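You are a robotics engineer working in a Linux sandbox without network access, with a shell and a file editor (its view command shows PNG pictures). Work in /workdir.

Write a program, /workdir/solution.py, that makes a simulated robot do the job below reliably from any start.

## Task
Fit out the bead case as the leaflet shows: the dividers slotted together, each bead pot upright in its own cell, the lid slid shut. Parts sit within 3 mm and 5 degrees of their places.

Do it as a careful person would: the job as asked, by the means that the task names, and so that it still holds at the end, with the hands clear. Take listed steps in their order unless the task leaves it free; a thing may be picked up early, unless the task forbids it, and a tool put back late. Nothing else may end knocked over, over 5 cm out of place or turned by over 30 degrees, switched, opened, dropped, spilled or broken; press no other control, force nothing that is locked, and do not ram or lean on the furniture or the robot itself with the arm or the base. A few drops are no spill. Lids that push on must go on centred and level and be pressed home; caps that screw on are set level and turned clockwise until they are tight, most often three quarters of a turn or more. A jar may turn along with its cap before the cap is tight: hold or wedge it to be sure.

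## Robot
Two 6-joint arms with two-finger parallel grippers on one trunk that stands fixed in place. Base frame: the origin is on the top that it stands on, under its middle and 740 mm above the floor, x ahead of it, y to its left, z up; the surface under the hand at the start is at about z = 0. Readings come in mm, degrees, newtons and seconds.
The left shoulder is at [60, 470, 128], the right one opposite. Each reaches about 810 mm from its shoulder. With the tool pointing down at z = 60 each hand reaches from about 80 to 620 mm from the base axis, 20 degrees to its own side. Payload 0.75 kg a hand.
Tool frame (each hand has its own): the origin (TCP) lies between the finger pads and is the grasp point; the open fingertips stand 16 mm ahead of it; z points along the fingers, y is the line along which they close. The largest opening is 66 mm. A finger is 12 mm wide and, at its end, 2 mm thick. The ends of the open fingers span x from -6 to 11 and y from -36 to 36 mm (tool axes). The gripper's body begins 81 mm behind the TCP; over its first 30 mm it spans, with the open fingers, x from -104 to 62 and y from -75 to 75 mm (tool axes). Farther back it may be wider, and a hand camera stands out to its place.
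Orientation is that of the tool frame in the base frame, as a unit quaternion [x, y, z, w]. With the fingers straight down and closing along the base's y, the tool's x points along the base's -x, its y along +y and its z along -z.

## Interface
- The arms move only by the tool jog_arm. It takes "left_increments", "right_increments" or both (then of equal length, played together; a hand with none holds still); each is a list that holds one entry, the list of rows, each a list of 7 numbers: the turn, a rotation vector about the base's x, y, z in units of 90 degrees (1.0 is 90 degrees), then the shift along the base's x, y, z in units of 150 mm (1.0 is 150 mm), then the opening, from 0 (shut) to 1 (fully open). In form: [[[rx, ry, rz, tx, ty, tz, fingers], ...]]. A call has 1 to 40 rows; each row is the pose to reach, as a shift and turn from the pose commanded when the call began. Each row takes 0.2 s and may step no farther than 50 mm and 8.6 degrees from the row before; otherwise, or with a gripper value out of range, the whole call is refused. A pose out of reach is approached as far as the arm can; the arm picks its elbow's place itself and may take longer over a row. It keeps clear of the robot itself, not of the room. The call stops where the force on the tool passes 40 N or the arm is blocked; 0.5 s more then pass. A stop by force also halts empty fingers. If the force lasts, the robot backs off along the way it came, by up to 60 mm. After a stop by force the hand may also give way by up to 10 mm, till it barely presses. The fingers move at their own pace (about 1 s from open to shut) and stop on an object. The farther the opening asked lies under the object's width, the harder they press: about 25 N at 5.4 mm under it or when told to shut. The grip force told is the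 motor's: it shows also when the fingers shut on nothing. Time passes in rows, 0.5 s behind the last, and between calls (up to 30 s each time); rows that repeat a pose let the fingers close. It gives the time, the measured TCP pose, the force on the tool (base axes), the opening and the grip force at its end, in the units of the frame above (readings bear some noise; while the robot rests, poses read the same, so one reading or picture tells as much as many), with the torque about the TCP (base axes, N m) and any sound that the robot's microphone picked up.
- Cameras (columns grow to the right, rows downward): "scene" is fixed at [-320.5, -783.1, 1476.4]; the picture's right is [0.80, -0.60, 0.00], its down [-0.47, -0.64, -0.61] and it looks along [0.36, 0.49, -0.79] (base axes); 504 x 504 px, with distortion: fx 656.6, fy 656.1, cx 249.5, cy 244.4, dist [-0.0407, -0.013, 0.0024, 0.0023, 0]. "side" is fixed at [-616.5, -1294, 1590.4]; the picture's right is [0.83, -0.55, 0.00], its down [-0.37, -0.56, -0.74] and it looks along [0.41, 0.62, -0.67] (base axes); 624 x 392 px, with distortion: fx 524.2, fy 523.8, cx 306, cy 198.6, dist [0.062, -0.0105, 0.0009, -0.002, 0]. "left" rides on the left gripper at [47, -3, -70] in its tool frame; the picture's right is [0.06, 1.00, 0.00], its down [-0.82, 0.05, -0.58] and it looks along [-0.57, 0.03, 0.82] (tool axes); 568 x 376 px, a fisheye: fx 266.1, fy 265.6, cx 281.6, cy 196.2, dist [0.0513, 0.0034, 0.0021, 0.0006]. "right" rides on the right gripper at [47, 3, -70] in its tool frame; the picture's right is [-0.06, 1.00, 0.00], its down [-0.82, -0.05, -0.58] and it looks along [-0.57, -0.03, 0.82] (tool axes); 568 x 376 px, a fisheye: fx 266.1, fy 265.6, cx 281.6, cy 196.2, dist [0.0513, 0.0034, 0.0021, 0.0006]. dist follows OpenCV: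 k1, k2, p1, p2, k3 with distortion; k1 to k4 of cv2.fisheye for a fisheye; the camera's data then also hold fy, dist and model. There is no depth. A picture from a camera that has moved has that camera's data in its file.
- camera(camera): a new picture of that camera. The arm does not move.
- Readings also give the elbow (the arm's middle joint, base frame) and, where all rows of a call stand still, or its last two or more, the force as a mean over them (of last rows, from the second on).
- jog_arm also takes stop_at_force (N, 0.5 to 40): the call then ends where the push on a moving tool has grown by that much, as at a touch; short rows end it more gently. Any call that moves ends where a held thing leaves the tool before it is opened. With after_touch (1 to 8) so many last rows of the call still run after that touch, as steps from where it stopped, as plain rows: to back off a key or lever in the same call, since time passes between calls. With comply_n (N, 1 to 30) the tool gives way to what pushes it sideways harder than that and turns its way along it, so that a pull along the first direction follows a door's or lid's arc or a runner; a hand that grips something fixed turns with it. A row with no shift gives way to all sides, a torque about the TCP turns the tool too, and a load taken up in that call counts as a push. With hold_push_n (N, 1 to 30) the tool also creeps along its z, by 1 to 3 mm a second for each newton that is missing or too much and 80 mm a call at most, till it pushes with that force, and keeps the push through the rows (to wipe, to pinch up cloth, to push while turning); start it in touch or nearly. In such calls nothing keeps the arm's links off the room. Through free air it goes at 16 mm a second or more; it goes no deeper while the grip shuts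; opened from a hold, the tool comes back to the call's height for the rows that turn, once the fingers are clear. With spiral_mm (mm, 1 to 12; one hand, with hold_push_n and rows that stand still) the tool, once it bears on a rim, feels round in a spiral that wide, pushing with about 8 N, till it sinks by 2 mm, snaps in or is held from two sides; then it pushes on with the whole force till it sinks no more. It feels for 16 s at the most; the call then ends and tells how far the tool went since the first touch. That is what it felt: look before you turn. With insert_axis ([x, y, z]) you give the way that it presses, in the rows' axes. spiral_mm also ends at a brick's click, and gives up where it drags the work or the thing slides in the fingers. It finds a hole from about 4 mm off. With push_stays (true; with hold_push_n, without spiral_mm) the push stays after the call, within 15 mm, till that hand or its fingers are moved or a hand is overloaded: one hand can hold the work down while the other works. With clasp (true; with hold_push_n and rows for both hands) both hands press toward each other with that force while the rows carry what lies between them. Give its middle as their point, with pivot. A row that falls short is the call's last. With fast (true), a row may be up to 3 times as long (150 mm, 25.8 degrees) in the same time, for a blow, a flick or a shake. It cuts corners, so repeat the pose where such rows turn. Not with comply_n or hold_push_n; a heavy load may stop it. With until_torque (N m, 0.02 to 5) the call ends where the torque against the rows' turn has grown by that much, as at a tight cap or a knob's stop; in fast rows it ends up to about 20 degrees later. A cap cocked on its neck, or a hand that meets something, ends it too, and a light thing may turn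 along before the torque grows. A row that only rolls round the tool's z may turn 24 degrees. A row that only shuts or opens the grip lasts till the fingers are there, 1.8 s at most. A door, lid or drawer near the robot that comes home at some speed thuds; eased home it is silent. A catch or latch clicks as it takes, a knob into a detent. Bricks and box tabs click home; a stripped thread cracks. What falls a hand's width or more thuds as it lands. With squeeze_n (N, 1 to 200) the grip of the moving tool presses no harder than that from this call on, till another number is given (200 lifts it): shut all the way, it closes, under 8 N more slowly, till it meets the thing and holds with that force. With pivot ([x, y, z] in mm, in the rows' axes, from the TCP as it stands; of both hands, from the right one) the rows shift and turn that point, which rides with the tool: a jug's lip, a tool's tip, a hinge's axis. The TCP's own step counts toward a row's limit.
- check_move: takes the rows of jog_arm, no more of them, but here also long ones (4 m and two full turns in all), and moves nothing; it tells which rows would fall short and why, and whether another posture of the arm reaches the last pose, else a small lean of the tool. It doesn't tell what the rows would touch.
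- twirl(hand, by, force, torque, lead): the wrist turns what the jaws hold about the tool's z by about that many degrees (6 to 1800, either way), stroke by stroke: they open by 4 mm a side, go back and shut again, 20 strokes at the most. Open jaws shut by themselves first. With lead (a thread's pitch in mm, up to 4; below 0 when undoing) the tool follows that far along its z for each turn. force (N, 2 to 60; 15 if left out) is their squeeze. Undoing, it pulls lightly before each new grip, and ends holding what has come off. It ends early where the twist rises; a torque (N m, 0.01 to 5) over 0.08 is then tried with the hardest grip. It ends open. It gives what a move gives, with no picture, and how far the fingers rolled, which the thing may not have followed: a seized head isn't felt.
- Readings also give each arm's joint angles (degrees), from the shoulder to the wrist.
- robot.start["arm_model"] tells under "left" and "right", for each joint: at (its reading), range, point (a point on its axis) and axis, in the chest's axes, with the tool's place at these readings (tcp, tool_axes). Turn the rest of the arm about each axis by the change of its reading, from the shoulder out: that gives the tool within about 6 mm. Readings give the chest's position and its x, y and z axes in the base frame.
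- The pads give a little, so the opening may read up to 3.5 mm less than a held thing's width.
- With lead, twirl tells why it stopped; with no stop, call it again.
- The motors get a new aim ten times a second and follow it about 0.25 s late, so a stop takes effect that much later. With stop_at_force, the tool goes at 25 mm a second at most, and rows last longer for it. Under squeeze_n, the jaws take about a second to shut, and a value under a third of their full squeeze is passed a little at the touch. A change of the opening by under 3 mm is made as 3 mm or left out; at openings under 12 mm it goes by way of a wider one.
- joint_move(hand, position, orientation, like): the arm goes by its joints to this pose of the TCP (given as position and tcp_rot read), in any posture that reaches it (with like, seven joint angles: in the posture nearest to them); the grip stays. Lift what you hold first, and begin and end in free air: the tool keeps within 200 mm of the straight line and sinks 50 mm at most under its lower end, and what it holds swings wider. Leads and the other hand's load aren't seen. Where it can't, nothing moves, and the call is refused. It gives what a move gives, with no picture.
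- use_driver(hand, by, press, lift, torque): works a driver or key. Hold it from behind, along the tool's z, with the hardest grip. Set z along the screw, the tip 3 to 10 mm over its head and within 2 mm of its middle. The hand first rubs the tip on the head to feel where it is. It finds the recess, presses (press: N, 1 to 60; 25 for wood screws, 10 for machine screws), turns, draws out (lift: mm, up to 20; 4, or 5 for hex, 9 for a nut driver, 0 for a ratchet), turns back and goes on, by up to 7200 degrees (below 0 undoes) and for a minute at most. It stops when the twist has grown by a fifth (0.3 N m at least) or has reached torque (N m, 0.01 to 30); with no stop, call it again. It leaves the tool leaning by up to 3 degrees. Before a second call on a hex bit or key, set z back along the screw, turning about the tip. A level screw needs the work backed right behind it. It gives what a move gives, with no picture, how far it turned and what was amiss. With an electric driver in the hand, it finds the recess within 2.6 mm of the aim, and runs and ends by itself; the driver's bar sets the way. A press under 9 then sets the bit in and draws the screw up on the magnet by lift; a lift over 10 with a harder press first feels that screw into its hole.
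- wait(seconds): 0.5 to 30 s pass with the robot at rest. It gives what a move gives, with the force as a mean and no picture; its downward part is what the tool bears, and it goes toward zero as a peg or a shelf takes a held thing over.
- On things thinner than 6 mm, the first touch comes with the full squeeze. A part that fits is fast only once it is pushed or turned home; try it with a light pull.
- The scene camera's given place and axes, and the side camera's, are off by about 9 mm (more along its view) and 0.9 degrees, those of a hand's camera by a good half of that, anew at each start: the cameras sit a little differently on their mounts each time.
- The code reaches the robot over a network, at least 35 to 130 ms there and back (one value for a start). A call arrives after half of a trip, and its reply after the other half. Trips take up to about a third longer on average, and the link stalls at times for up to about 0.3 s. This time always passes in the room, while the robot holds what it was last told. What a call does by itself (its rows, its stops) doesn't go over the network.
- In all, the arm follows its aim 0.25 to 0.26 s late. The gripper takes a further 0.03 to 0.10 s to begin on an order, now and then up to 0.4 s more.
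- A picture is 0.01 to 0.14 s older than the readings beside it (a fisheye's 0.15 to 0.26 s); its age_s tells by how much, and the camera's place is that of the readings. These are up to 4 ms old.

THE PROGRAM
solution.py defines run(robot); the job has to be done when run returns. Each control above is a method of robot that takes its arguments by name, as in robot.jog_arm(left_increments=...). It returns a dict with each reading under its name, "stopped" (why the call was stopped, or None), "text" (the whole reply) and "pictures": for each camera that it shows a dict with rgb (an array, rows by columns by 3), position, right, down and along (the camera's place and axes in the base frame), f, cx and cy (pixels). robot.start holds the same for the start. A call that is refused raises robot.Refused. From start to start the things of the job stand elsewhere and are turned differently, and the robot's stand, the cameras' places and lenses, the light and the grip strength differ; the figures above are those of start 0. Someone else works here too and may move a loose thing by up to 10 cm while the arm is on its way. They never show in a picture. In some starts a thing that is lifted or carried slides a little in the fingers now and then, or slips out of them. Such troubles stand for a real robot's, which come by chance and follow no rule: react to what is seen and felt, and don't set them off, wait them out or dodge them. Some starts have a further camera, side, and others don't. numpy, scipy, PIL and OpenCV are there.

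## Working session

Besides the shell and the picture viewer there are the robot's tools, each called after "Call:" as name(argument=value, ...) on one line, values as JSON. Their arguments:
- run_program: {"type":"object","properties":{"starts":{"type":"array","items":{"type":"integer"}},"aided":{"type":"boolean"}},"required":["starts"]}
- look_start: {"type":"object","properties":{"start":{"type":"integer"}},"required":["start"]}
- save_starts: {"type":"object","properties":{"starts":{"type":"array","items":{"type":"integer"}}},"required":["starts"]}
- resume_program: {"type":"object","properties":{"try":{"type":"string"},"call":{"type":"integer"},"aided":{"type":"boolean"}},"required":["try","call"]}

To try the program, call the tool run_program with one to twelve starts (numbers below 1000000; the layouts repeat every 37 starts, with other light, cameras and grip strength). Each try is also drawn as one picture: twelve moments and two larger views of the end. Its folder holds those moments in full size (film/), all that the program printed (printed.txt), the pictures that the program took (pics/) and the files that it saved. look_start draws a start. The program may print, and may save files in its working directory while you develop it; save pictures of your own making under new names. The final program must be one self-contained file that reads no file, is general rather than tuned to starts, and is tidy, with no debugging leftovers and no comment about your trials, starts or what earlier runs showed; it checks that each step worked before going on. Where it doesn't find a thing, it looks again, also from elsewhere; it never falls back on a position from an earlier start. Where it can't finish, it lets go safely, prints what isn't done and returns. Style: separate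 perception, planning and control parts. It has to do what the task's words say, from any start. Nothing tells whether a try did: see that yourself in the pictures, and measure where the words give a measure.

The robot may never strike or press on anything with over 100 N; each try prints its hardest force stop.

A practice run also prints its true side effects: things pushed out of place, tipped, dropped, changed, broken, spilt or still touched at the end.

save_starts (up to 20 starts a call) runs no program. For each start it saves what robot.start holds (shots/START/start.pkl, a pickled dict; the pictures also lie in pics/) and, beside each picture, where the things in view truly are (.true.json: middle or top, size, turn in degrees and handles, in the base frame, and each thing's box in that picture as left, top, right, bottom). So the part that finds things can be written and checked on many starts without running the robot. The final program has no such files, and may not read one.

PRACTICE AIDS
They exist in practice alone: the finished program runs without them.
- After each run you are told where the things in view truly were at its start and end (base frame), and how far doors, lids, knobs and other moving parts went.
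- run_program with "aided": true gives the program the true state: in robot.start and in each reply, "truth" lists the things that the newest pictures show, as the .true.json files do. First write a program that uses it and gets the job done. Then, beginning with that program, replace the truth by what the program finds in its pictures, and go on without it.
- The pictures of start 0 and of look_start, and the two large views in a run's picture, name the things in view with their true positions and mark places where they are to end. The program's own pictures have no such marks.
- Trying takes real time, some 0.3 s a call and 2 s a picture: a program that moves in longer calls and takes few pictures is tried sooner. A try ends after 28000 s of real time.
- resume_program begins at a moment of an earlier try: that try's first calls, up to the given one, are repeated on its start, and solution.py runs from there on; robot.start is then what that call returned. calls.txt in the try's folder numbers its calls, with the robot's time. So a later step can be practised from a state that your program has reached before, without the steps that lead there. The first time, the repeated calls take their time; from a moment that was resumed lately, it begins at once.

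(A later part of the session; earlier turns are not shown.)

```bash
cd /workdir && sed -n 1,560p solution.py
```

```text
"""Fit out the bead case: slot the dividers in, set the nine pots, slide the lid shut.

Parts of this file: geometry, models, perception, planning, control, the job.
Lengths are in mm and angles in degrees. Poses are 4 x 4 matrices in a world frame
that is level with the table and lies close to the robot's base frame.
"""
import copy
import functools
import heapq
import itertools
import math
from dataclasses import dataclass

import cv2
import numpy as np
from scipy.spatial import cKDTree
from scipy.spatial.transform import Rotation


# ======================================================================================
# Geometry
# ======================================================================================


class Trouble(Exception):
    """A step did not go as planned."""


def shift(x=0.0, y=0.0, z=0.0):
    pose = np.eye(4)
    pose[:3, 3] = x, y, z
    return pose


def twist(v):
    """The pose for a rotation vector v[:3] and a shift v[3:]."""
    pose = shift(*v[3:])
    pose[:3, :3] = cv2.Rodrigues(np.radians(np.array(v[:3], float)))[0]
    return pose


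def untwist(pose):
    r = pose[:3, :3]
    sine = np.array([r[2, 1] - r[1, 2], r[0, 2] - r[2, 0], r[1, 0] - r[0, 1]]) / 2
    size, cosine = math.sqrt(sine @ sine), (r.trace() - 1) / 2
    if cosine < -0.9:
        return np.r_[Rotation.from_matrix(r).as_rotvec(degrees=True), pose[:3, 3]]
    scale = math.atan2(size, cosine) / size if size > 1e-9 else 1.0
    return np.concatenate([np.degrees(sine * scale), pose[:3, 3]])


def turn(x=0.0, y=0.0, z=0.0):
    return twist((x, y, z, 0, 0, 0))


def inverse(pose):
    result = np.eye(4)
    result[:3, :3] = pose[:3, :3].T
    result[:3, 3] = -pose[:3, :3].T @ pose[:3, 3]
    return result


def apply(pose, points):
    return np.asarray(points, float) @ pose[:3, :3].T + pose[:3, 3]


def unit(v):
    return v / (np.linalg.norm(v, axis=-1, keepdims=True) + 1e-12)


def between(a, b, share):
    """The pose that lies a share of the straight way from a to b."""
    return a @ twist(untwist(inverse(a) @ b) * share)


def apart(a, b):
    """Distance and angle between two poses."""
    v = untwist(inverse(a) @ b)
    return float(np.linalg.norm(v[3:])), float(np.linalg.norm(v[:3]))


def heading(pose):
    return math.degrees(math.atan2(pose[1, 0], pose[0, 0]))


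def lean(pose):
    """The angle between a pose's z axis and the vertical."""
    return math.degrees(math.acos(np.clip(pose[2, 2], -1, 1)))


def downward(yaw=0.0, pitch=0.0, roll=0.0):
    """A tool that points down; at yaw 0 it closes along y and its camera looks along +x."""
    return turn(z=yaw) @ turn(y=180 + pitch) @ turn(x=roll)


# ======================================================================================
# Models: the arm
# ======================================================================================

JOINTS = [0, 1, 3, 4, 5, 6]
UPPER_ARM = (59.55, 300.0)
FOREARM = 300.0
WRIST_TO_TCP = 199.75
FULL_GAP = 66.0
FOOT_RADIUS, FOOT_HEIGHT = 82.0, 77.0
FINGER_BALLS = np.array([(1, 28, -9, 49), (1, -28, -9, 49), (-3, 37, -65, 67), (-3, -37, -65, 67)], float)


def about_y(angle):
    c, s = math.cos(angle), math.sin(angle)
    return np.array([[c, 0, s], [0, 1, 0], [-s, 0, c]])


def about_z(angle):
    c, s = math.cos(angle), math.sin(angle)
    return np.array([[c, -s, 0], [s, c, 0], [0, 0, 1]])


class Arm:
    """Nominal kinematics of one arm, in the base frame."""

    def __init__(self, side, start):
        self.side, model = side, start["arm_model"][side]
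        self.shoulder = np.add(model["point"][1], start["chest position"])
        self.limits = np.array(model["range"])[JOINTS]
        self.sign = math.copysign(1, model["axis"][0][2])

    def links(self, q):
        """Elbow, wrist, the forearm's rotation and the tool's pose."""
        a = np.radians(q)
        upper = about_z(self.sign * a[0]) @ about_y(a[1])
        fore = upper @ about_y(a[2])
        elbow = self.shoulder + upper @ (UPPER_ARM[0], 0, UPPER_ARM[1])
        wrist = elbow + FOREARM * fore[:, 2]
        tool = np.eye(4)
        tool[:3, :3] = fore @ about_z(self.sign * a[3]) @ about_y(a[4]) @ about_z(self.sign * a[5])
        tool[:3, 3] = wrist + WRIST_TO_TCP * tool[:3, 2]
        return elbow, wrist, fore, tool

    def forward(self, q):
        return self.links(q)[3]

    def joints(self, reply):
        """The joint angles of a reply, refined by its finer reading of the tool's position."""
        q = np.array(reply[self.side + "_joint angles"])[JOINTS]
        here = self.forward(q)[:3, 3]
        slopes = np.array([self.forward(q + d)[:3, 3] - here for d in np.eye(6) * 0.01]).T / 0.01
        return q + slopes.T @ np.linalg.solve(slopes @ slopes.T + 4 * np.eye(3), reply[self.side + "_position"] - here)

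    def solve(self, tool):
        """Joint angles with the elbow up and the wrist unflipped; None if out of reach."""
        x, y, z = tool[:3, 3] - WRIST_TO_TCP * tool[:3, 2] - self.shoulder
        upper, kink = math.hypot(*UPPER_ARM), math.atan2(*UPPER_ARM)
        cosine = (x * x + y * y + z * z - upper ** 2 - FOREARM ** 2) / (2 * upper * FOREARM)
        if abs(cosine) >= 1:
            return None
        bend, swing = math.acos(cosine), math.atan2(y, x)
        lift = (math.atan2(math.hypot(x, y), z) - kink
                - math.atan2(FOREARM * math.sin(bend), upper + FOREARM * cosine))
        m = (about_z(swing) @ about_y(lift + bend + kink)).T @ tool[:3, :3]
        return np.degrees([self.sign * swing, lift, bend + kink,
                           self.sign * math.atan2(m[1, 2], m[0, 2]),
                           math.acos(np.clip(m[2, 2], -1, 1)),
                           self.sign * math.atan2(m[2, 1], -m[2, 0])])

    def foot_room(self, q):
        """About how far the hand is from where the robot would stop it before the arm's own foot."""
        points = apply(self.forward(q), FINGER_BALLS[:, :3]) - (*self.shoulder[:2], FOOT_HEIGHT)
        beyond = np.maximum([np.hypot(*points[:, :2].T) - FOOT_RADIUS, points[:, 2]], 0)
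        return (np.hypot(*beyond) - FINGER_BALLS[:, 3]).min()

    def loads(self, q):
        """Rough moments of the arm's own weight about its joints, in N m."""
        elbow, wrist, fore, tool = self.links(q)
        hand = wrist + 90 * tool[:3, 2]
        out = about_z(math.radians(self.sign * q[0]))[:, 0]
        bend_axis = (fore @ about_z(math.radians(self.sign * q[3])))[:, 1]
        at_wrist = np.array([wrist[1] - hand[1], hand[0] - wrist[0], 0]) * 9
        at_elbow = (9 * (hand - elbow) + 4 * (wrist - elbow)) @ out
        at_shoulder = at_elbow + 21 * (elbow - self.shoulder) @ out
        return np.array([0, at_shoulder, at_elbow, self.sign * at_wrist @ fore[:, 2],
                         at_wrist @ bend_axis, 0]) / 1000


# ======================================================================================
# Models: the parts, each in its own frame with z up
# ======================================================================================

TIP = np.array([2.6, 0.0, 15.7])
HAND_BODY = [(-45, 24, -75, 75, -125, -81), (24, 62, -24, 24, -111, -58), (-108, -45, -28, 28, -150, -100),
             (-28, 28, -42, 42, -215, -125)]


def loop(corners):
    return list(zip(corners, corners[1:] + corners[:1]))


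def frame(x0, x1, y0, y1, z):
    return loop([(x0, y0, z), (x1, y0, z), (x1, y1, z), (x0, y1, z)])


def outline(x0, x1, y0, y1, z0, z1):
    posts = [((x, y, z0), (x, y, z1)) for x in (x0, x1) for y in (y0, y1)]
    return frame(x0, x1, y0, y1, z0) + frame(x0, x1, y0, y1, z1) + posts


def lattice(xs, ys, zs):
    return np.array(list(itertools.product(xs, ys, zs)), float)


def circle(count):
    angles = np.arange(count) * 2 * math.pi / count
    return np.c_[np.cos(angles), np.sin(angles), 0 * angles]


def hidden(points, eye, boxes, skin=0.3):
    """Which points lie behind one of the boxes (x0, x1, y0, y1, z0, z1), seen from eye."""
    if not len(boxes):
        return np.zeros(len(points), bool)
    rays = points - eye
    rays = np.where(np.abs(rays) < 1e-6, 1e-6, rays)[:, None]
    a, b = (boxes[:, 0::2] + skin - eye) / rays, (boxes[:, 1::2] - skin - eye) / rays
    enter, leave = np.minimum(a, b).max(2), np.maximum(a, b).min(2)
    return ((enter < leave) & (leave > 0) & (enter < 0.999)).any(1)


class Solid:
    """Opaque and clear boxes; their corners are rounded about the z axis."""

    def __init__(self, boxes, rounding=0.0, clear=()):
        self.boxes = np.array(boxes, float).reshape(-1, 6)
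        self.solid, self.rounding = np.array([*boxes, *clear], float).reshape(-1, 6), rounding
        low, high = self.solid[:, 0::2].min(0, initial=0), self.solid[:, 1::2].max(0, initial=0)
        self.middle, self.radius = (low + high) / 2, np.linalg.norm(high - low) / 2
        self.slim = bool(high[0] - low[0] < 10)

    def hides(self, points, eye, margin):
        return hidden(points, eye, self.boxes, -margin)


def post(radius, low, high):
    return Solid([(-radius, radius, -radius, radius, low, high)], radius)


class Solids:
    """Placed solids, ready for measuring distances to them."""

    def __init__(self, placed):
        prisms = [(inverse(pose @ shift(*(box[0::2] + box[1::2]) / 2))[:3], (box[1::2] - box[0::2]) / 2, solid.rounding)
                  for pose, solid in placed for box in solid.solid]
        self.frames, self.halves, self.roundings = map(np.array, zip(*prisms))

    def distances(self, points, which=slice(None)):
        frames, roundings = self.frames[which], self.roundings[which, None]
        beyond = np.abs(frames[:, :, :3] @ points.T + frames[:, :, 3:]) - self.halves[which, :, None]
        x, y, z = beyond[:, 0] + roundings, beyond[:, 1] + roundings, beyond[:, 2]
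        flat = np.hypot(np.maximum(x, 0), np.maximum(y, 0)) + np.minimum(np.maximum(x, y), 0) - roundings
        return np.hypot(np.maximum(flat, 0), np.maximum(z, 0)) + np.minimum(np.maximum(flat, z), 0)

    def gap(self, points, most=60.0):
        """The least distance of the points to a solid; below zero inside one."""
        middle = points.mean(0)
        near = self.distances(middle[None])[:, 0] < most + np.linalg.norm(points - middle, axis=1).max()
        return float(self.distances(points, near).min(initial=most))


class Shape(Solid):
    """A solid with straight edges to look for, and points inside and around it."""

    def __init__(self, edges, boxes, inside=(), around=(), step=3.0, clear=()):
        super().__init__(boxes, clear=clear)
        self.inside, self.around = np.reshape(inside, (-1, 3)), np.reshape(around, (-1, 3))
        points, tangents, groups = [], [], []
        for group, (a, b) in enumerate(np.reshape(edges, (-1, 2, 3))):
            count = max(1, round(np.linalg.norm(b - a) / step))
            points += [a + (b - a) * (k + 0.5) / count for k in range(count)]
            tangents += [unit(b - a)] * count
            groups += [group] * count
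        self.points, self.tangents, self.groups = map(np.array, (points, tangents, groups))
        self.skin, self.least = self.points[::4], max(20, len(points) // 16)

    def contour(self, eye):
        seen = ~hidden(self.points, eye, self.boxes)
        return self.points[seen], self.tangents[seen], self.groups[seen]

    @staticmethod
    def painted(points):
        return np.ones(len(points), bool)


class PotShape(Solid):
    """A round pot with a slightly wider cap; the origin is its middle, z points to the cap."""
    HALF, CAP, BODY, NECK = 19.6, 17.45, 16.5, 10.2

    def __init__(self):
        super().__init__([(-18, 18, -18, 18, -20, 20)], 18.0)
        self.inside = lattice((-8, 0, 8), (-8, 0, 8), (0, 10))
        self.around, self.least = 38 * circle(16), 24
        self.skin = np.concatenate([18 * circle(12) + (0, 0, z) for z in (-20, 0, 20)])

    def contour(self, eye):
        out = circle(48)
        along, up = np.cross((0, 0, 1), out), np.array([0.0, 0.0, 1.0])
        points, tangents, groups = [], [], []
        rims = ((self.CAP, self.HALF, eye[2] > self.HALF), (self.CAP, self.NECK, False),
                (self.BODY, -self.HALF, eye[2] < -self.HALF))
        for k, (radius, z, face_shows) in enumerate(rims):
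            seen = (out @ eye > radius) | face_shows
            points += list(out[seen] * radius + up * z)
            tangents += list(along[seen])
            groups += list(4 * k + np.flatnonzero(seen) // 12)
        distance, bearing = math.hypot(*eye[:2]), math.atan2(eye[1], eye[0])
        walls = ((self.CAP, self.NECK, self.HALF), (self.BODY, -self.HALF, self.NECK))
        for k, ((radius, low, high), side) in enumerate(itertools.product(walls, (-1, 1))):
            if distance > 1.5 * radius:
                a = bearing + side * math.acos(radius / distance)
                heights = np.arange(low + 1.5, high, 2.5)
                points += [(radius * math.cos(a), radius * math.sin(a), z) for z in heights]
                tangents += [up] * len(heights)
                groups += [12 + k] * len(heights)
        points, tangents, groups = map(np.array, (points, tangents, groups))
        seen = ~self.pierces(points, eye, self.CAP - 0.2, self.NECK + 0.2, self.HALF - 0.2)
        return points[seen], tangents[seen], groups[seen]

    def painted(self, points):
        """Only the cap has the pot's colour; the body is clear."""
        return points[:, 2] >= self.NECK

    def hides(self, points, eye, margin):
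        return (self.pierces(points, eye, self.CAP + margin, self.NECK - margin, self.HALF + margin)
                | self.pierces(points, eye, self.BODY + margin, -self.HALF - margin, self.NECK))

    @staticmethod
    def pierces(points, eye, radius, low, high):
        rays = points - eye
        rise = np.where(np.abs(rays[:, 2]) < 1e-6, 1e-6, rays[:, 2])
        a, b = (low - eye[2]) / rise, (high - eye[2]) / rise
        enter, leave = np.maximum(np.minimum(a, b), 0), np.minimum(np.maximum(a, b), 0.999)
        nearest = np.clip(-rays[:, :2] @ eye[:2] / ((rays[:, :2] ** 2).sum(1) + 1e-9), enter, leave)
        return (enter < leave) & (np.linalg.norm(eye[:2] + nearest[:, None] * rays[:, :2], axis=1) < radius)


def case_shape(x_out=84.0, y_out=96.0, x_in=76.0, y_in=88.0, top=58.0, sill=48.0, lip=52.8, floor=5.2):
    """The origin is the middle of the underside; the lid enters over the sill at -y."""
    edges = [((x_out, -y_out, top), (x_out, y_out, top)), ((x_out, y_out, top), (-x_out, y_out, top)),
             ((-x_out, y_out, top), (-x_out, -y_out, top)), ((x_in, y_in, top), (-x_in, y_in, top))]
    edges += [((-x_in, y, sill), (x_in, y, sill)) for y in (-y_out, -y_in)]
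    edges += frame(-x_out, x_out, -y_out, y_out, 0) + frame(-x_in, x_in, -y_in, y_in, floor)
    boxes = [(-x_out, x_out, -y_out, y_out, 0, floor), (-x_out, x_out, y_in, y_out, 0, top),
             (-x_out, x_out, -y_out, -y_in, 0, sill)]
    for s in (-1, 1):
        edges += [((s * x_in, 10 - y_out, z), (s * x_in, y_in, z)) for z in (top, lip, sill)]
        edges += [((s * x_out, y, 0), (s * x_out, y, top)) for y in (-y_out, y_out)]
        wall, cheek = sorted((s * x_in, s * x_out)), sorted((s * (x_in + 4), s * x_out))
        boxes += [(*wall, -y_out, y_out, 0, sill), (*cheek, -y_out, y_out, 0, top),
                  (*wall, 3 - y_out, y_out, lip, top)]
    span = np.linspace(-1, 1, 7)
    inside = [*lattice((-80, 80), span * 90, (55,)), *lattice(span * 78, (-92,), (45,)),
              *lattice(span * 78, (92,), (55,)), *lattice((-50, 0, 50), (-60, 0, 60), (6,))]
    return Shape(edges, boxes, inside, step=4.0)


def divider_shape(length, crossing, mouth, thick=2.0, high=14.0, slot=2.4, flare=4.5):
    """A strip along y about its middle, with two slots that open upward (mouth 1) or downward (-1)."""
    half = length / 2

    def pieces(cut, end):
        return [(-end, -crossing - cut), (cut - crossing, crossing - cut), (crossing + cut, end)] if cut else [(-end, end)]

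    edges = [((-thick, y, high), (thick, y, high)) for y in (-half, half)]
    for x in (-thick, thick):
        for z, end in ((high, half), (-high, half - 2)):
            edges += [((x, a, z), (x, b, z)) for a, b in pieces(flare * (z * mouth > 0), end)]
        edges += [((x, y, 2 - high), (x, y, high)) for y in (-half, half)]
        edges += [((x, y + side, 0), (x, y + side, mouth * (high - 3))) for y in (-crossing, crossing) for side in (-slot, slot)]
    boxes = [(-thick, thick, -half, half, *sorted((mouth * 0.7, -mouth * high)))]
    boxes += [(-thick, thick, a, b, -high, high) for a, b in pieces(slot, half)]
    inside = lattice((0,), np.linspace(3 - half, half - 3, 14), (4, 12))
    around = [*lattice((0,), (-half - 12, -half - 6, half + 6, half + 12), (12,)),
              *lattice((-14, 14), (-half / 2, half / 2), (12,))]
    return Shape(edges, boxes, inside, around, step=2.5)


def lid_shape(wide=79.4, long=92.0, thick=3.2, reach=27.0, back=-81.6, front=-68.4, top=22.3):
    """The origin is the middle of the underside; the handle is at the -y end."""
    handle = (-reach, reach, back, front, thick, top)
    inside = lattice(np.linspace(-22, 22, 7), (back + 3, front - 3), (top - 2,))
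    around = [*lattice((-38, -33, 33, 38), (-75,), (top - 2,)), *lattice((-20, 0, 20), (-100, -45), (top - 2,))]
    return Shape(outline(*handle) + frame(-wide, wide, -long, long, thick), [handle], inside, around, 2.5,
                 [(-wide, wide, -long, long, 0, thick)])


def board_shape(wide=160.0, long=400.0, rim=5.0):
    """The origin is the middle of the top."""
    edges = frame(rim - wide, wide - rim, rim - long, long - rim, 0)
    xs, ys = np.linspace(-140, 140, 6), np.linspace(-380, 380, 14)
    inside = [*lattice((-148, 148), ys, (0,)), *lattice(xs, (-388, 388), (0,))]
    around = [*lattice((-170, 170), ys, (0,)), *lattice(xs, (-410, 410), (0,))]
    return Shape(edges, [(rim - wide, wide - rim, rim - long, long - rim, -0.7, 0)], inside, around, step=8.0)


def fingers_shape(gap):
    """The sharp edges of both fingers, in the tool's frame."""
    edges = []
    for s in (-1, 1):
        near, far = (7.6, s * gap / 2, 15.7), (-2.4, s * gap / 2, 15.7)
        edges += [(near, far), (far, (-27.8, s * (gap / 2 + 7.07), -54.0)),
                  ((7.6, s * (gap / 2 + 1.4), 15.7), (13.4, s * (gap / 2 + 15.1), -14.1))]
    return Shape(edges, [], step=1.5)


def hand_solid(gap):
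    """The fingers, the gripper's body and its camera, in the tool's frame."""
    boxes = list(HAND_BODY)
    for s in (-1, 1):
        for low, high, thick, x0, x1 in ((6, 16, 6, -6, 9.5), (-8, 6, 12.5, -11, 12.5),
                                         (-26, -8, 21, -18, 17), (-81, -26, 48, -38, 20)):
            boxes.append((x0, x1, *sorted((s * gap / 2, s * (gap / 2 + thick))), low, high))
    return Solid(boxes)


@functools.cache
def hand_skin(gap):
    """Points on the fingers and points on the gripper's body, in the tool's frame."""
    fingers = []
    for depth in (0, 3, 6, *range(8, 31, 2), 33, 37, 42, 48, 55, 63, 72, 84):
        inner, outer = 0.1 * depth, min(1.4 + 0.46 * depth + 0.6 * max(depth - 42, 0), 46)
        xs = np.linspace(-2.4 - 0.364 * depth, min(7.6 + 0.194 * depth, 20), 4)
        for across, y in ((xs, gap / 2 + outer), (xs[::3], gap / 2 + inner)):
            fingers += list(lattice(across, (-y, y), [TIP[2] - depth]))
    body = [lattice(*(np.linspace(a, b, round((b - a) / 24) + 1) for a, b in np.reshape(box, (3, 2)))) for box in HAND_BODY]
    return np.array(fingers), np.concatenate(body)


def limb(a, b):
    """A pose at a whose z axis points to b."""
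    along = unit(b - a)
    side = unit(np.cross((0.01, 0, 1), along))
    pose = shift(*a)
    pose[:3, :3] = np.c_[side, np.cross(along, side), along]
    return pose


# ======================================================================================
# Perception: pictures and edges
# ======================================================================================

FINGER_OUTLINE = np.array([(-27.8, 7.1, -54), (-2.4, 0, 15.7), (7.6, 0, 15.7), (7.6, 1.4, 15.7),
                           (13.4, 15.1, -14.1), (17, 24, -26), (19, 45, -36), (0, 70, -50), (-40, 60, -80)])


class Colour:
    """A paint: its red-green and yellow-blue tint, its range of brightness, how pale and how warm or cold it may look."""

    def __init__(self, red, yellow, dimmest=0, brightest=255, palest=1.0, cast=0.0):
        self.tint, self.palest, self.cast = np.array([red, yellow]), palest, cast
        self.levels = math.log(dimmest + 10), math.log(brightest + 10)

    def distance(self, rgb, vivid=False):
        """How far colours are from this paint, in steps that can just be told apart."""
        level = rgb.mean(-1) + 10
        red, yellow = tint_of(rgb)
        size = self.tint @ self.tint
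        palest = 1.0 if vivid and size > 0.03 else self.palest
        share = np.clip((red * self.tint[0] + yellow * self.tint[1]) / (size + 1e-9), palest, 1.5)
        red, yellow = red - share * self.tint[0], yellow - share * self.tint[1]
        warmth = np.clip(0.55 * red + 0.83 * yellow, -self.cast, self.cast)
        off = np.hypot(red - 0.55 * warmth, yellow - 0.83 * warmth)
        shade = np.log(level) - np.clip(np.log(level), *self.levels)
        return np.hypot(off / (0.016 + 0.1 * share * math.sqrt(size)), shade / 0.25)

    def likeness(self, rgb):
        return sum(0.5 / (1 + (self.distance(rgb, vivid) / 2) ** 4) for vivid in (False, True))


def tint_of(rgb):
    total = rgb.sum(-1) + 30
    return (rgb[..., 0] - rgb[..., 1]) / total, ((rgb[..., 0] + rgb[..., 1]) / 2 - rgb[..., 2]) / total


class Picture:
    """One picture of a hand camera with its fisheye lens."""

    def __init__(self, data, gains=1.0):
        self.rgb = cv2.GaussianBlur((data["rgb"] * gains).astype(np.float32), (0, 0), 0.6)
        self.focal, self.centre = np.array([data["f"], data["fy"]]), np.array([data["cx"], data["cy"]])
        self.lens = np.array(data["dist"], float)
        self.mask_fingers(None, 0)

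    def project(self, points):
        radius = np.hypot(points[..., 0], points[..., 1]) + 1e-9
        angle = np.arctan2(radius, points[..., 2])
        k, a = self.lens, angle * angle
        bent = angle * (1 + a * (k[0] + a * (k[1] + a * (k[2] + a * k[3]))))
        return points[..., :2] * (bent / radius)[..., None] * self.focal + self.centre

    def mask_fingers(self, tool, gap):
        """Notes for each pixel how far it is from the fingers and from the picture's rim."""
        rows, columns = self.rgb.shape[:2]
        free = np.zeros((rows, columns), np.uint8)
        cv2.circle(free, tuple(int(c) for c in self.centre), int(1.16 * self.focal[0]), 1, -1)
        free[[0, -1]], free[:, [0, -1]] = 0, 0
        for side in (-1, 1) if tool is not None else ():
            corners = (FINGER_OUTLINE + (0, gap / 2, 0)) * (1, side, 1)
            line = np.linspace(corners, np.roll(corners, -1, 0), 8, axis=1).reshape(-1, 3)
            cv2.fillPoly(free, [self.project(apply(tool, line)).round().astype(np.int32)], 0)
        self.room = cv2.distanceTransform(free, cv2.DIST_L2, 3)

    def knots(self):
        """Near 1 where edges of several directions lie close together, as they do at a pot."""
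        level = cv2.GaussianBlur(np.log(self.rgb + 30), (0, 0), 1.0)
        down, right = np.gradient(level, axis=(0, 1)) * (self.room > 4)[..., None]
        a, b, c = (cv2.GaussianBlur(product.mean(2), (0, 0), 8) for product in (right * right, right * down, down * down))
        return np.clip(np.sqrt(np.abs((a + c) / 2 - np.hypot((a - c) / 2, b))) / 0.01 - 0.5, 0, 1)

    @staticmethod
    def sample(image, pixels):
        flat = pixels.reshape(-1, 2).astype(np.float32)
        count = len(flat)
        flat = np.pad(flat, ((0, -count % 1024 + 1024 * (count == 0)), (0, 0))).reshape(-1, 1024, 2)
        values = cv2.remap(image, flat, None, cv2.INTER_LINEAR, borderMode=cv2.BORDER_CONSTANT)
        return values.reshape(-1, *image.shape[2:])[:count].reshape(pixels.shape[:-1] + image.shape[2:])

    def ridges(self, trace, colour, reach, most=5):
        """The likeliest colour steps along each normal: their offsets and strengths (0 to 1)."""
        steps = np.arange(-math.ceil(reach) - 2, math.ceil(reach) + 2.1, 0.5)
        line = trace.pixels[:, None] + steps[:, None] * trace.normals[:, None]
        beside = trace.normals[:, None, ::-1] * (1.3, -1.3)
        colours = sum(self.sample(self.rgb, line + k * beside) for k in (-1, 0, 1)) / 3
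        change = colours[:, 4:-2] - colours[:, 2:-4]
        slope = np.linalg.norm(change - 0.4 * change.mean(2, keepdims=True), axis=2)
        before, here, after = slope[:, :-2], slope[:, 1:-1], slope[:, 2:]
        contrast = np.maximum(here - 1.0, 0) / (colours[:, 4:-4].mean(2) + 25)
        strength = contrast ** 2 / (contrast ** 2 + 0.045 ** 2) * (here >= before) * (here > after)
        strength *= self.sample(self.room, line[:, 4:-4]) > 2.0
        far, faint = colour.distance(colours), colour.distance(colours, vivid=True)
        behind, ahead = trace.covered[:, :1], trace.covered[:, 1:]
        inner, outer = np.where(behind, far[:, :-8], far[:, 8:]), np.where(behind, far[:, 8:], far[:, :-8])
        fading = np.where(behind, 1, -1) * (faint[:, 8:] - faint[:, :-8])
        alike = 0.5 / (1 + (np.maximum(faint[:, 8:], faint[:, :-8]) / 2.5) ** 4)
        border = (0.15 + 0.85 / (1 + (inner / 3.5) ** 4)) * np.clip(0.15 + alike + 0.45 * fading, 0.05, 1)
        within = 0.3 + 0.7 / (1 + (np.maximum(inner, outer) / 4) ** 4)
        strength *= np.where(behind != ahead, border, np.where(behind, within, 1.0))
        offsets = steps[4:-4] + np.clip((before - after) / (4 * (before - 2 * here + after) - 1e-6), -0.3, 0.3)
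        best = np.argsort(-strength * (1 - 0.3 * (offsets / reach) ** 2), axis=1)[:, :most]
        return np.take_along_axis(offsets, best, 1), np.take_along_axis(strength, best, 1)


class Trace:
    """Where a shape's edges show in a picture, and how they move as its pose changes."""

    def __init__(self, picture, shape, pose, blocked):
        eye = inverse(pose)[:3, 3]
        points, tangents, groups = shape.contour(eye)
        in_view = apply(pose, points)
        pixels = picture.project(in_view)
        keep = np.flatnonzero((in_view[:, 2] > 10) & (picture.sample(picture.room, pixels) > 3.0))
        keep = keep[~blocked(in_view[keep])]
        points, tangents, groups, in_view, pixels = (a[keep] for a in (points, tangents, groups, in_view, pixels))
```

```bash
cd /workdir && sed -n 560,1000p solution.py
```

```text
        points, tangents, groups, in_view, pixels = (a[keep] for a in (points, tangents, groups, in_view, pixels))
        motion = np.stack([picture.project(in_view + 0.01 * axis) - pixels for axis in pose[:3, :3].T], 2) / 0.01
        course = np.einsum("nij,nj->ni", motion, tangents)
        normals = unit(course)[:, ::-1] * (1, -1)
        pull = np.einsum("ni,nij->nj", normals, motion)
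        scale, speed = np.linalg.norm(pull, axis=1), np.linalg.norm(course, axis=1)
        aside = 1.8 * pull / scale[:, None] ** 2
        covered = np.stack([shape.hides(3 * (points + s * aside) - 2 * eye, eye, 0) for s in (-1, 1)], 1)
        covered &= shape.painted(points)[:, None]
        i, j = cKDTree(pixels).query_pairs(5.0, output_type="ndarray").T
        close = ((np.abs(((pixels[i] - pixels[j]) * normals[i]).sum(1)) < 2.2)
                 & (np.abs((normals[i] * normals[j]).sum(1)) > 0.97)
                 & (np.linalg.norm(np.cross(points[i] - points[j], tangents[i]), axis=1) > 1.5))
        crowded = np.isin(np.arange(len(points)), np.r_[i[close], j[close]])
        border = covered[:, 0] != covered[:, 1]
        lesser = np.where(border[i] != border[j], np.where(border[i], j, i), np.maximum(i, j))
        keep = (speed > 0.25 * scale) & ~np.isin(np.arange(len(points)), lesser[close])
        self.pixels, self.normals, self.groups = pixels[keep], normals[keep], groups[keep]
        self.covered, self.blur = covered[keep], np.hypot(0.25 + 0.5 * crowded, 0.15 * scale)[keep]
        self.slopes = np.c_[np.radians(np.cross(points, pull)), pull][keep]
        self.share = (np.minimum(speed, 1.0) * np.where(border, 1.5, 0.6))[keep]

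    def weights(self, trust):
        """The points of one edge err together, so a long edge counts for less than its sum."""
        return trust / (0.35 ** 2 + np.bincount(self.groups, trust)[self.groups] / 2 * self.blur ** 2)

    def weight(self, trust):
        return self.slopes.T @ (self.slopes * self.weights(trust)[:, None])


class Fit:
    """A pose found in a picture, with the weight of its evidence and how well the edges agree."""

    def __init__(self, pose, weight, pull, quality, count):
        self.pose, self.weight, self.pull, self.quality, self.count = pose, weight, pull, quality, count


def kinship(misses, strengths, width):
    return strengths * np.exp(-0.5 * np.square(misses / width))


def settle(trace, offsets, strengths, mean, spread, starts, widths):
    """Pulls each start toward the ridges near it; gives the steps and their scores."""
    stiffness, steps = np.linalg.inv(spread), starts
    for width in widths:
        misses = offsets - (steps @ trace.slopes.T)[..., None]
        near = kinship(misses, strengths, width)
        total = near.sum(2) + 0.15
        weights = 0.3 * trace.share / width ** 2 / total
        normal = np.einsum("mn,ni,nj->mij", weights * near.sum(2), trace.slopes, trace.slopes, optimize=True)
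        force = (weights * (near * misses).sum(2)) @ trace.slopes + (mean - steps) @ stiffness
        steps = steps + np.linalg.solve(normal + stiffness, force[..., None])[..., 0]
    near = kinship(offsets - (steps @ trace.slopes.T)[..., None], strengths, widths[-1]).max(2)
    strain = np.einsum("mi,ij,mj->m", steps - mean, stiffness, steps - mean)
    return steps, 0.4 * np.log(near + 0.15) @ trace.share - 0.5 * strain


def track(picture, shape, colour, expected, spread, blocked=lambda points: np.zeros(len(points), bool)):
    """Fits a shape whose pose in the camera is expected within the covariance spread."""
    pose, step, random = expected, np.zeros(6), np.random.default_rng(0)
    for radius in (40.0, 8.0, 3.0, 0.5):
        pose = pose @ twist(step)
        trace = Trace(picture, shape, pose, blocked)
        count = len(trace.pixels)
        if count < 8:
            return None
        search = np.linalg.inv(np.linalg.inv(spread) + 6 * trace.slopes.T @ trace.slopes / (count * radius ** 2))
        doubt = np.percentile(np.sqrt(np.einsum("ni,ij,nj->n", trace.slopes, search, trace.slopes)), 85)
        if radius > 1 and doubt < radius / 5:
            step = np.zeros(6)
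            continue
        offsets, strengths = picture.ridges(trace, colour, np.clip(3 * doubt, 3, 50))
        starts, width = np.zeros((1, 6)), max(0.8, doubt / 4)
        if doubt > 0.6:
            pool = random.standard_normal((1500, 6)) * random.uniform(0.3, 1.5, (1500, 1)) @ np.linalg.cholesky(search).T
            few = slice(None, None, 1 + count // 120)
            misses = (offsets[few] - (pool @ trace.slopes[few].T)[..., None]).astype(np.float32)
            scores = kinship(misses, strengths[few], width).max(2) @ trace.share[few]
            starts = np.r_[starts, pool[np.argsort(-scores)[:24]]]
        widths = np.geomspace(width, max(0.6, doubt / 15), 8)
        steps, scores = settle(trace, offsets, strengths, untwist(inverse(pose) @ expected), spread, starts, widths)
        step = steps[np.argmax(scores)]
    misses = offsets - (trace.slopes @ step)[:, None]
    near = kinship(misses, strengths, 0.6)
    miss, trust = np.take_along_axis(misses, near.argmax(1)[:, None], 1)[:, 0], near.max(1)
    pull, quality = trace.slopes.T @ (trace.weights(trust) * miss), float(np.average(trust, weights=trace.share))
    return Fit(pose @ twist(step), trace.weight(trust), pull, quality, len(trust))


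def track_widely(picture, shape, colour, expected, spread, blocked):
    """Tracks from many starts: first all over the spread, then near the best fit so far."""
    random, fits, best = np.random.default_rng(0), [], None
    for k in range(22):
        middle, cov = (best.pose, np.diag([4, 4, 4, 25, 25, 25])) if best and k > 15 else (expected, spread / 1.5)
        start = middle @ twist(random.multivariate_normal(np.zeros(6), cov) * (k > 0))
        fits += filter(None, [track(picture, shape, colour, start, cov, blocked)])
        best = max(fits, key=lambda fit: (fit.quality - 0.4) * fit.count, default=None)
    return best


# ======================================================================================
# Perception: what is known of the arms and the things
# ======================================================================================

CAMERA_MOUNT = {"left": (-28.0, -26.4, 83.6, 47, -3, -70.2), "right": (-26.9, -28.55, 90.2, 47, 3, -70.6)}
ARM_DOUBT = {"offset": (2.5,) * 6, "flex": (0.01, 0.15, 0.8, 1.5, 2.0, 0.01), "base": (0.25,) * 3 + (3.0,) * 3,
             "mount": (0.6,) * 3 + (4.5, 4.5, 7.0), "slack": (0.06,) * 6}


class Belief:
    """One joint Gaussian over named blocks of six unknowns."""

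    def __init__(self):
        self.mean, self.cov, self.blocks = np.zeros(0), np.zeros((0, 0)), {}

    def reset(self, name, doubt):
        if name not in self.blocks:
            self.blocks[name] = np.arange(6) + len(self.mean)
            self.mean, self.cov = np.pad(self.mean, (0, 6)), np.pad(self.cov, (0, 6))
        self.fade(name, 0.0, doubt)

    def fade(self, name, keep, doubt):
        """Keeps a share of what is known of a block and adds new doubt."""
        i = self.blocks[name]
        self.mean[i] *= keep
        self.cov[i] *= keep
        self.cov[:, i] *= keep
        self.cov[i, i] += np.square(doubt)

    def widen(self, name, cov):
        self.cov[np.ix_(self.blocks[name], self.blocks[name])] += cov

    def save(self):
        return self.mean.copy(), self.cov.copy()

    def restore(self, saved):
        self.mean, self.cov = saved[0].copy(), saved[1].copy()

    def value(self, mean=None):
        mean = self.mean if mean is None else mean
        return lambda name: mean[self.blocks[name]]

    def linearise(self, pose_of, names, at):
        """The pose at a state, the state's entries that it depends on, and its slopes."""
        pose = pose_of(self.value(at))
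        back, columns, slopes = inverse(pose), np.concatenate([self.blocks[n] for n in names]), []
        for column in columns:
            nudged = at.copy()
            nudged[column] += 1e-3
            slopes.append(untwist(back @ pose_of(self.value(nudged))) / 1e-3)
        return pose, columns, np.array(slopes).T

    def predict(self, pose_of, names):
        pose, columns, slopes = self.linearise(pose_of, names, self.mean)
        return pose, slopes @ self.cov[np.ix_(columns, columns)] @ slopes.T + 1e-4 * np.eye(6)

    def absorb(self, pose_of, names, fit, around=None):
        """Takes in a fit; it is linearised at around, or else at its own outcome."""
        at = self.mean if around is None else around
        for _ in range(4):
            pose, columns, slopes = self.linearise(pose_of, names, at)
            cross = self.cov[:, columns] @ slopes.T
            miss = untwist(inverse(fit.pose) @ pose) + slopes @ (self.mean - at)[columns]
            gain = cross @ np.linalg.inv(np.eye(6) + fit.weight @ slopes @ cross[columns])
            mean = self.mean + gain @ (fit.pull - fit.weight @ miss)
            if around is not None or np.abs(mean - at).max() < 0.5:
                break
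            at = mean
        cov = self.cov - gain @ fit.weight @ cross.T
        self.mean, self.cov = mean, (cov + cov.T) / 2


class Wrist:
    """Where one arm's tool and camera truly are, given its joint readings."""

    def __init__(self, belief, side, arm):
        self.belief, self.side, self.arm, self.q, self.gap = belief, side, arm, None, FULL_GAP
        self.mount_guess = twist(CAMERA_MOUNT[side])
        self.names = [(side, part) for part in ("offset", "flex", "base", "slack")]
        self.forget()

    def forget(self):
        for part, doubt in ARM_DOUBT.items():
            self.belief.reset((self.side, part), doubt)

    def note(self, q, gap):
        """Takes new readings; the joints' play is partly new after a move."""
        if self.q is not None:
            keep = math.exp(-np.abs(q - self.q).max() / 20)
            doubt = np.multiply(ARM_DOUBT["slack"], math.sqrt(1 - keep ** 2))
            self.belief.fade((self.side, "slack"), keep, doubt)
        self.q, self.gap = q, gap

    def error(self, value, q):
        side = self.side
        return value((side, "offset")) + value((side, "flex")) * self.arm.loads(q) + value((side, "slack"))

    def base(self, value):
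        return shift(*self.arm.shoulder) @ twist(value((self.side, "base"))) @ shift(*-self.arm.shoulder)

    def pose(self, value=None, q=None):
        value, q = value or self.belief.value(), self.q if q is None else q
        return self.base(value) @ self.arm.forward(q + self.error(value, q))

    def mount(self, value=None):
        return self.mount_guess @ twist((value or self.belief.value())((self.side, "mount")))

    def camera(self, value=None, q=None):
        return self.pose(value, q) @ self.mount(value)

    def links(self, q):
        value = self.belief.value()
        return self.base(value), self.arm.links(q + self.error(value, q))

    def solids(self, q, gap):
        """The hand, the forearm and the upper arm as placed solids."""
        base, (elbow, wrist, _, tool) = self.links(q)
        return [(base @ tool, hand_solid(gap)), (base @ limb(elbow, wrist), post(36, -45, 325)),
                (base @ limb(self.arm.shoulder, elbow), post(45, -40, 330))]

    def readings(self, pose):
        """The joint readings at which the tool truly has this pose; None if out of reach."""
        value = self.belief.value()
        true = q = self.arm.solve(inverse(self.base(value)) @ pose)
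        for _ in range(0 if true is None else 2):
            q = true - self.error(value, q)
        return q


class Thing:
    """A part whose pose is known relative to its carrier: the room, a wrist or another thing."""

    def __init__(self, belief, name, shape, colour):
        self.belief, self.name, self.shape, self.colour = belief, name, shape, colour
        self.carrier, self.local, self.last_seen, self.fell = None, None, None, False
        belief.reset(name, np.ones(6))

    @property
    def names(self):
        return [self.name] + (self.carrier.names if self.carrier else [])

    def put(self, pose, doubt, carrier=None):
        self.carrier = carrier
        self.local = inverse(carrier.pose()) @ pose if carrier else pose
        self.belief.reset(self.name, doubt)

    def lose(self):
        self.last_seen, self.fell = self.pose()[:3, 3], self.fell or self.carrier is not None
        self.carrier, self.local = None, None

    def loosen(self, doubt):
        """Adds doubt; for a held thing it is given in the axes of the fingertips."""
        slopes = np.eye(6)
        if isinstance(self.carrier, Wrist):
            tips = inverse(self.local) @ shift(*TIP)
            slopes = np.array([untwist(tips @ twist(step) @ inverse(tips)) for step in slopes]).T
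        self.belief.widen(self.name, slopes @ np.diag(np.square(doubt)) @ slopes.T)

    def pose(self, value=None):
        if self.local is None:
            raise Trouble(f"the place of the {self.name} is not known")
        value = value or self.belief.value()
        pose = self.local @ twist(value(self.name))
        return self.carrier.pose(value) @ pose if self.carrier else pose


# ======================================================================================
# Perception: finding the things of the job
# ======================================================================================

SIDES = ("left", "right")
BOARD_TOP, CASE_FLOOR, DIVIDER_HIGH, LID_REST = 12.0, 5.2, 14.0, 8.0
WOOD_RGB, USUAL_GAINS = np.array([162.0, 138.0, 103.0]), np.array([1.035, 1.0, 0.99])
WOOD, GREEN_MAT = Colour(0.062, 0.12, 25, 255, 0.75), Colour(-0.09, -0.016, 15, 100, 0.6)
PALE_WOOD, DARK_WOOD = Colour(0.02, 0.067, 60, 255, 0.8), Colour(0.07, 0.075, 0, 95, 0.5)
GLOSSY_DARK_WOOD = Colour(0.07, 0.05, 0, 130, 0.2)
POT_COLOURS = {"red": Colour(0.38, 0.17, 20, 255, 0.45), "orange": Colour(0.235, 0.255, 30, 255, 0.5),
               "yellow": Colour(0.07, 0.32, 40, 255, 0.45), "green": Colour(-0.28, 0.08, 25, 255, 0.35),
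               "teal": Colour(-0.26, -0.13, 30, 255, 0.38), "blue": Colour(-0.075, -0.31, 25, 255, 0.4),
               "purple": Colour(0.115, -0.22, 25, 255, 0.45), "pink": Colour(0.205, 0.015, 50, 255, 0.5),
               "white": Colour(-0.008, -0.004, 75, 255, cast=0.02)}
LEANINGS = ((0, 360), (35, 60), (70, 40), (110, 40), (145, 60), (180, 360))
CASE_RIM = np.r_[lattice((-80, 80), np.linspace(-80, 80, 9), (58,)), lattice(np.linspace(-70, 70, 9), (92,), (58,))]


def level_doubt(across, about, up=0.1):
    """The doubt about a thing that stands on a level top."""
    return np.array([0.05, 0.05, about, across, across, up])


def lying_doubt(across, about):
    """The doubt about a pot on its side; its own x axis points down."""
    return np.array([about, 1.0, 0.1, 0.6, across, across])


def free_doubt(across, about):
    return np.array([about] * 3 + [across] * 3, float)


def is_pot(thing):
    return isinstance(thing.shape, PotShape)


class View:
    """A hand camera's picture together with the arms' readings at that moment."""

    def __init__(self, world, side, data):
        self.side, self.data, self.wrist = side, data, world.wrists[side]
        self.q, self.gap = self.wrist.q, self.wrist.gap
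        self.other = world.wrists[world.other(side)]
        self.other_q, self.other_gap = self.other.q, self.other.gap
        self.develop(world.gains[side])

    def develop(self, gains):
        self.gains, self.picture = gains, Picture(self.data, gains)
        self.picture.mask_fingers(inverse(self.wrist.mount()), self.gap)

    def camera(self, value=None):
        return self.wrist.camera(value, self.q)

    def locate(self, points, blocked=None):
        """The pixels of points in the room, and which of them show."""
        in_view = apply(inverse(self.camera()), points)
        pixels = self.picture.project(in_view)
        seen = (Picture.sample(self.picture.room, pixels) > 2) & (in_view[..., 2] > 20)
        if blocked:
            seen[seen] = ~blocked(in_view[seen])
        return pixels, seen

    def fullness(self, points):
        """Grows with the share of the points that show and with their nearness."""
        return self.locate(points)[1].mean() / math.dist(self.camera()[:3, 3], points.mean(0))


def fullest(views, thing):
    """Some views, in the order of how well they may show a thing."""
    points = apply(thing.pose(), thing.shape.skin)
    return sorted(views, key=lambda view: -view.fullness(points))


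class Mosaic:
    """Several views laid over each other on level planes, within a region (x0, x1, y0, y1)."""

    def __init__(self, views, region, step, screen=lambda view: None):
        self.views, self.screens, self.step, self.planes = views, [screen(view) for view in views], step, {}
        self.xs, self.ys = np.arange(region[0], region[1], step), np.arange(region[2], region[3], step)

    def plane(self, z):
        """For each sighting of a grid point: the point's number, its colour, its knots and a weight."""
        if z not in self.planes:
            points, sightings = lattice(self.xs, self.ys, [z]), []
            for view, blocked in zip(self.views, self.screens):
                pixels, seen = view.locate(points, blocked)
                distances = np.linalg.norm(points[seen] - view.camera()[:3, 3], axis=1)
                samples = (Picture.sample(image, pixels[seen]) for image in (view.picture.rgb, view.picture.knots))
                sightings.append((np.flatnonzero(seen), *samples, np.minimum(1, (300 / distances) ** 3)))
            self.planes[z] = [np.concatenate(column) for column in zip(*sightings)]
        return self.planes[z]

    def sweep(self, thing, heights, yaws, most):
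        """The level poses that best suit a thing's look, the best first."""
        inside, around, size = thing.shape.inside, thing.shape.around, (len(self.xs), len(self.ys))
        points = np.r_[inside, around]
        shares = np.r_[np.full(len(inside), 1 / len(inside)), np.full(len(around), -0.7 / max(len(around), 1))]
        rim = math.ceil(np.hypot(*points[:, :2].T).max() / self.step) + 1
        scores = np.zeros((len(heights), len(yaws), *size))
        for (h, height), z in itertools.product(enumerate(heights), np.unique(points[:, 2])):
            numbers, colours, knots, weights = self.plane(height + z)
            likeness = thing.colour.likeness(colours) * (knots if is_pot(thing) else 1)
            total = np.bincount(numbers, weights * (likeness - 0.2), math.prod(size))
            layer = np.pad((total / (0.3 + np.bincount(numbers, weights, math.prod(size)))).reshape(size), rim)
            chosen = points[:, 2] == z
            for k, yaw in enumerate(yaws):
                cells = np.rint(apply(turn(z=yaw), points[chosen])[:, :2] / self.step).astype(int) + rim
                for (i, j), share in zip(cells, shares[chosen]):
                    scores[h, k] += share * layer[i:i + size[0], j:j + size[1]]
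        poses, apart_by = [], np.clip(np.ptp(inside, axis=0)[:2] * 0.7, 22, 60) * (0.6 if thing.shape.slim else 1, 1)
        while len(poses) < most and scores.max() > 0.08:
            h, k, i, j = np.unravel_index(np.argmax(scores), scores.shape)
            poses.append(shift(self.xs[i], self.ys[j], heights[h]) @ turn(z=yaws[k]))
            offsets = apply(inverse(poses[-1]), lattice(self.xs, self.ys, [0]))[:, :2] / apart_by
            scores[..., np.linalg.norm(offsets, axis=1).reshape(size) < 1] = -1
        return poses


class World:
    """Everything that the program knows of the room, learnt from the hand cameras."""

    def __init__(self, arms):
        self.belief = Belief()
        self.wrists = {side: Wrist(self.belief, side, arms[side]) for side in SIDES}
        self.gains, self.casts = {side: np.ones(3) for side in SIDES}, {side: [] for side in SIDES}
        thing = functools.partial(Thing, self.belief)
        self.case, self.board = thing("case", case_shape(), WOOD), thing("board", board_shape(), GREEN_MAT)
        self.lid = thing("lid", lid_shape(), DARK_WOOD)
        self.long = [thing(f"long divider {k}", divider_shape(174.6, 30, 1), PALE_WOOD) for k in (1, 2)]
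        self.short = [thing(f"short divider {k}", divider_shape(150.4, 26, -1), GLOSSY_DARK_WOOD) for k in (1, 2)]
        self.pots = [thing(f"{name} pot", PotShape(), colour) for name, colour in POT_COLOURS.items()]
        self.parts = [*self.long, *self.short, self.lid, *self.pots]

    @staticmethod
    def other(side):
        return SIDES[side == "left"]

    def note(self, reply):
        for side, wrist in self.wrists.items():
            wrist.note(wrist.arm.joints(reply), reply[side + "_finger_gap"])

    def placed(self, *without):
        """The loose things whose places are known, as placed solids."""
        return [(thing.pose(), thing.shape) for thing in (self.case, *self.parts)
                if thing.local is not None and thing not in without]

    def screen(self, view, thing=None, fixtures=()):
        """A test for points, in the camera's frame, that the other arm, another thing or a fixture hides."""
        back, arm = inverse(view.camera()), view.other.solids(view.other_q, view.other_gap)
        placed = [(back @ pose, solid) for pose, solid in (*self.placed(thing), *arm, *fixtures)]
        placed = [(inverse(pose), apply(pose, solid.middle), solid) for pose, solid in placed]

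        def blocked(points):
            result, rays = np.zeros(len(points), bool), unit(points)
            for relation, middle, solid in placed:
                near = np.flatnonzero(middle @ middle - np.maximum(rays @ middle, 0) ** 2 < solid.radius ** 2)
                if len(near):
                    result[near] |= solid.hides(apply(relation, points[near]), relation[:3, 3], 0.4)
            return result
        return blocked

    @staticmethod
    def relation(view, thing):
        """A thing's pose in a camera as a function of the unknowns, and the blocks it uses."""
        names = list(dict.fromkeys([*view.wrist.names, (view.side, "mount"), *thing.names]))
        return (lambda value: inverse(view.camera(value)) @ thing.pose(value)), names

    def see(self, view, thing, enough):
        """Fits a thing near where it is expected, and learns from a good fit. None if it does not show."""
        if not view.locate(apply(thing.pose(), thing.shape.skin))[1].any():
            return None
        pose_of, names = self.relation(view, thing)
        expected, spread = self.belief.predict(pose_of, names)
        uncalibrated = thing is self.case and spread[0, 0] + spread[1, 1] > 0.6
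```

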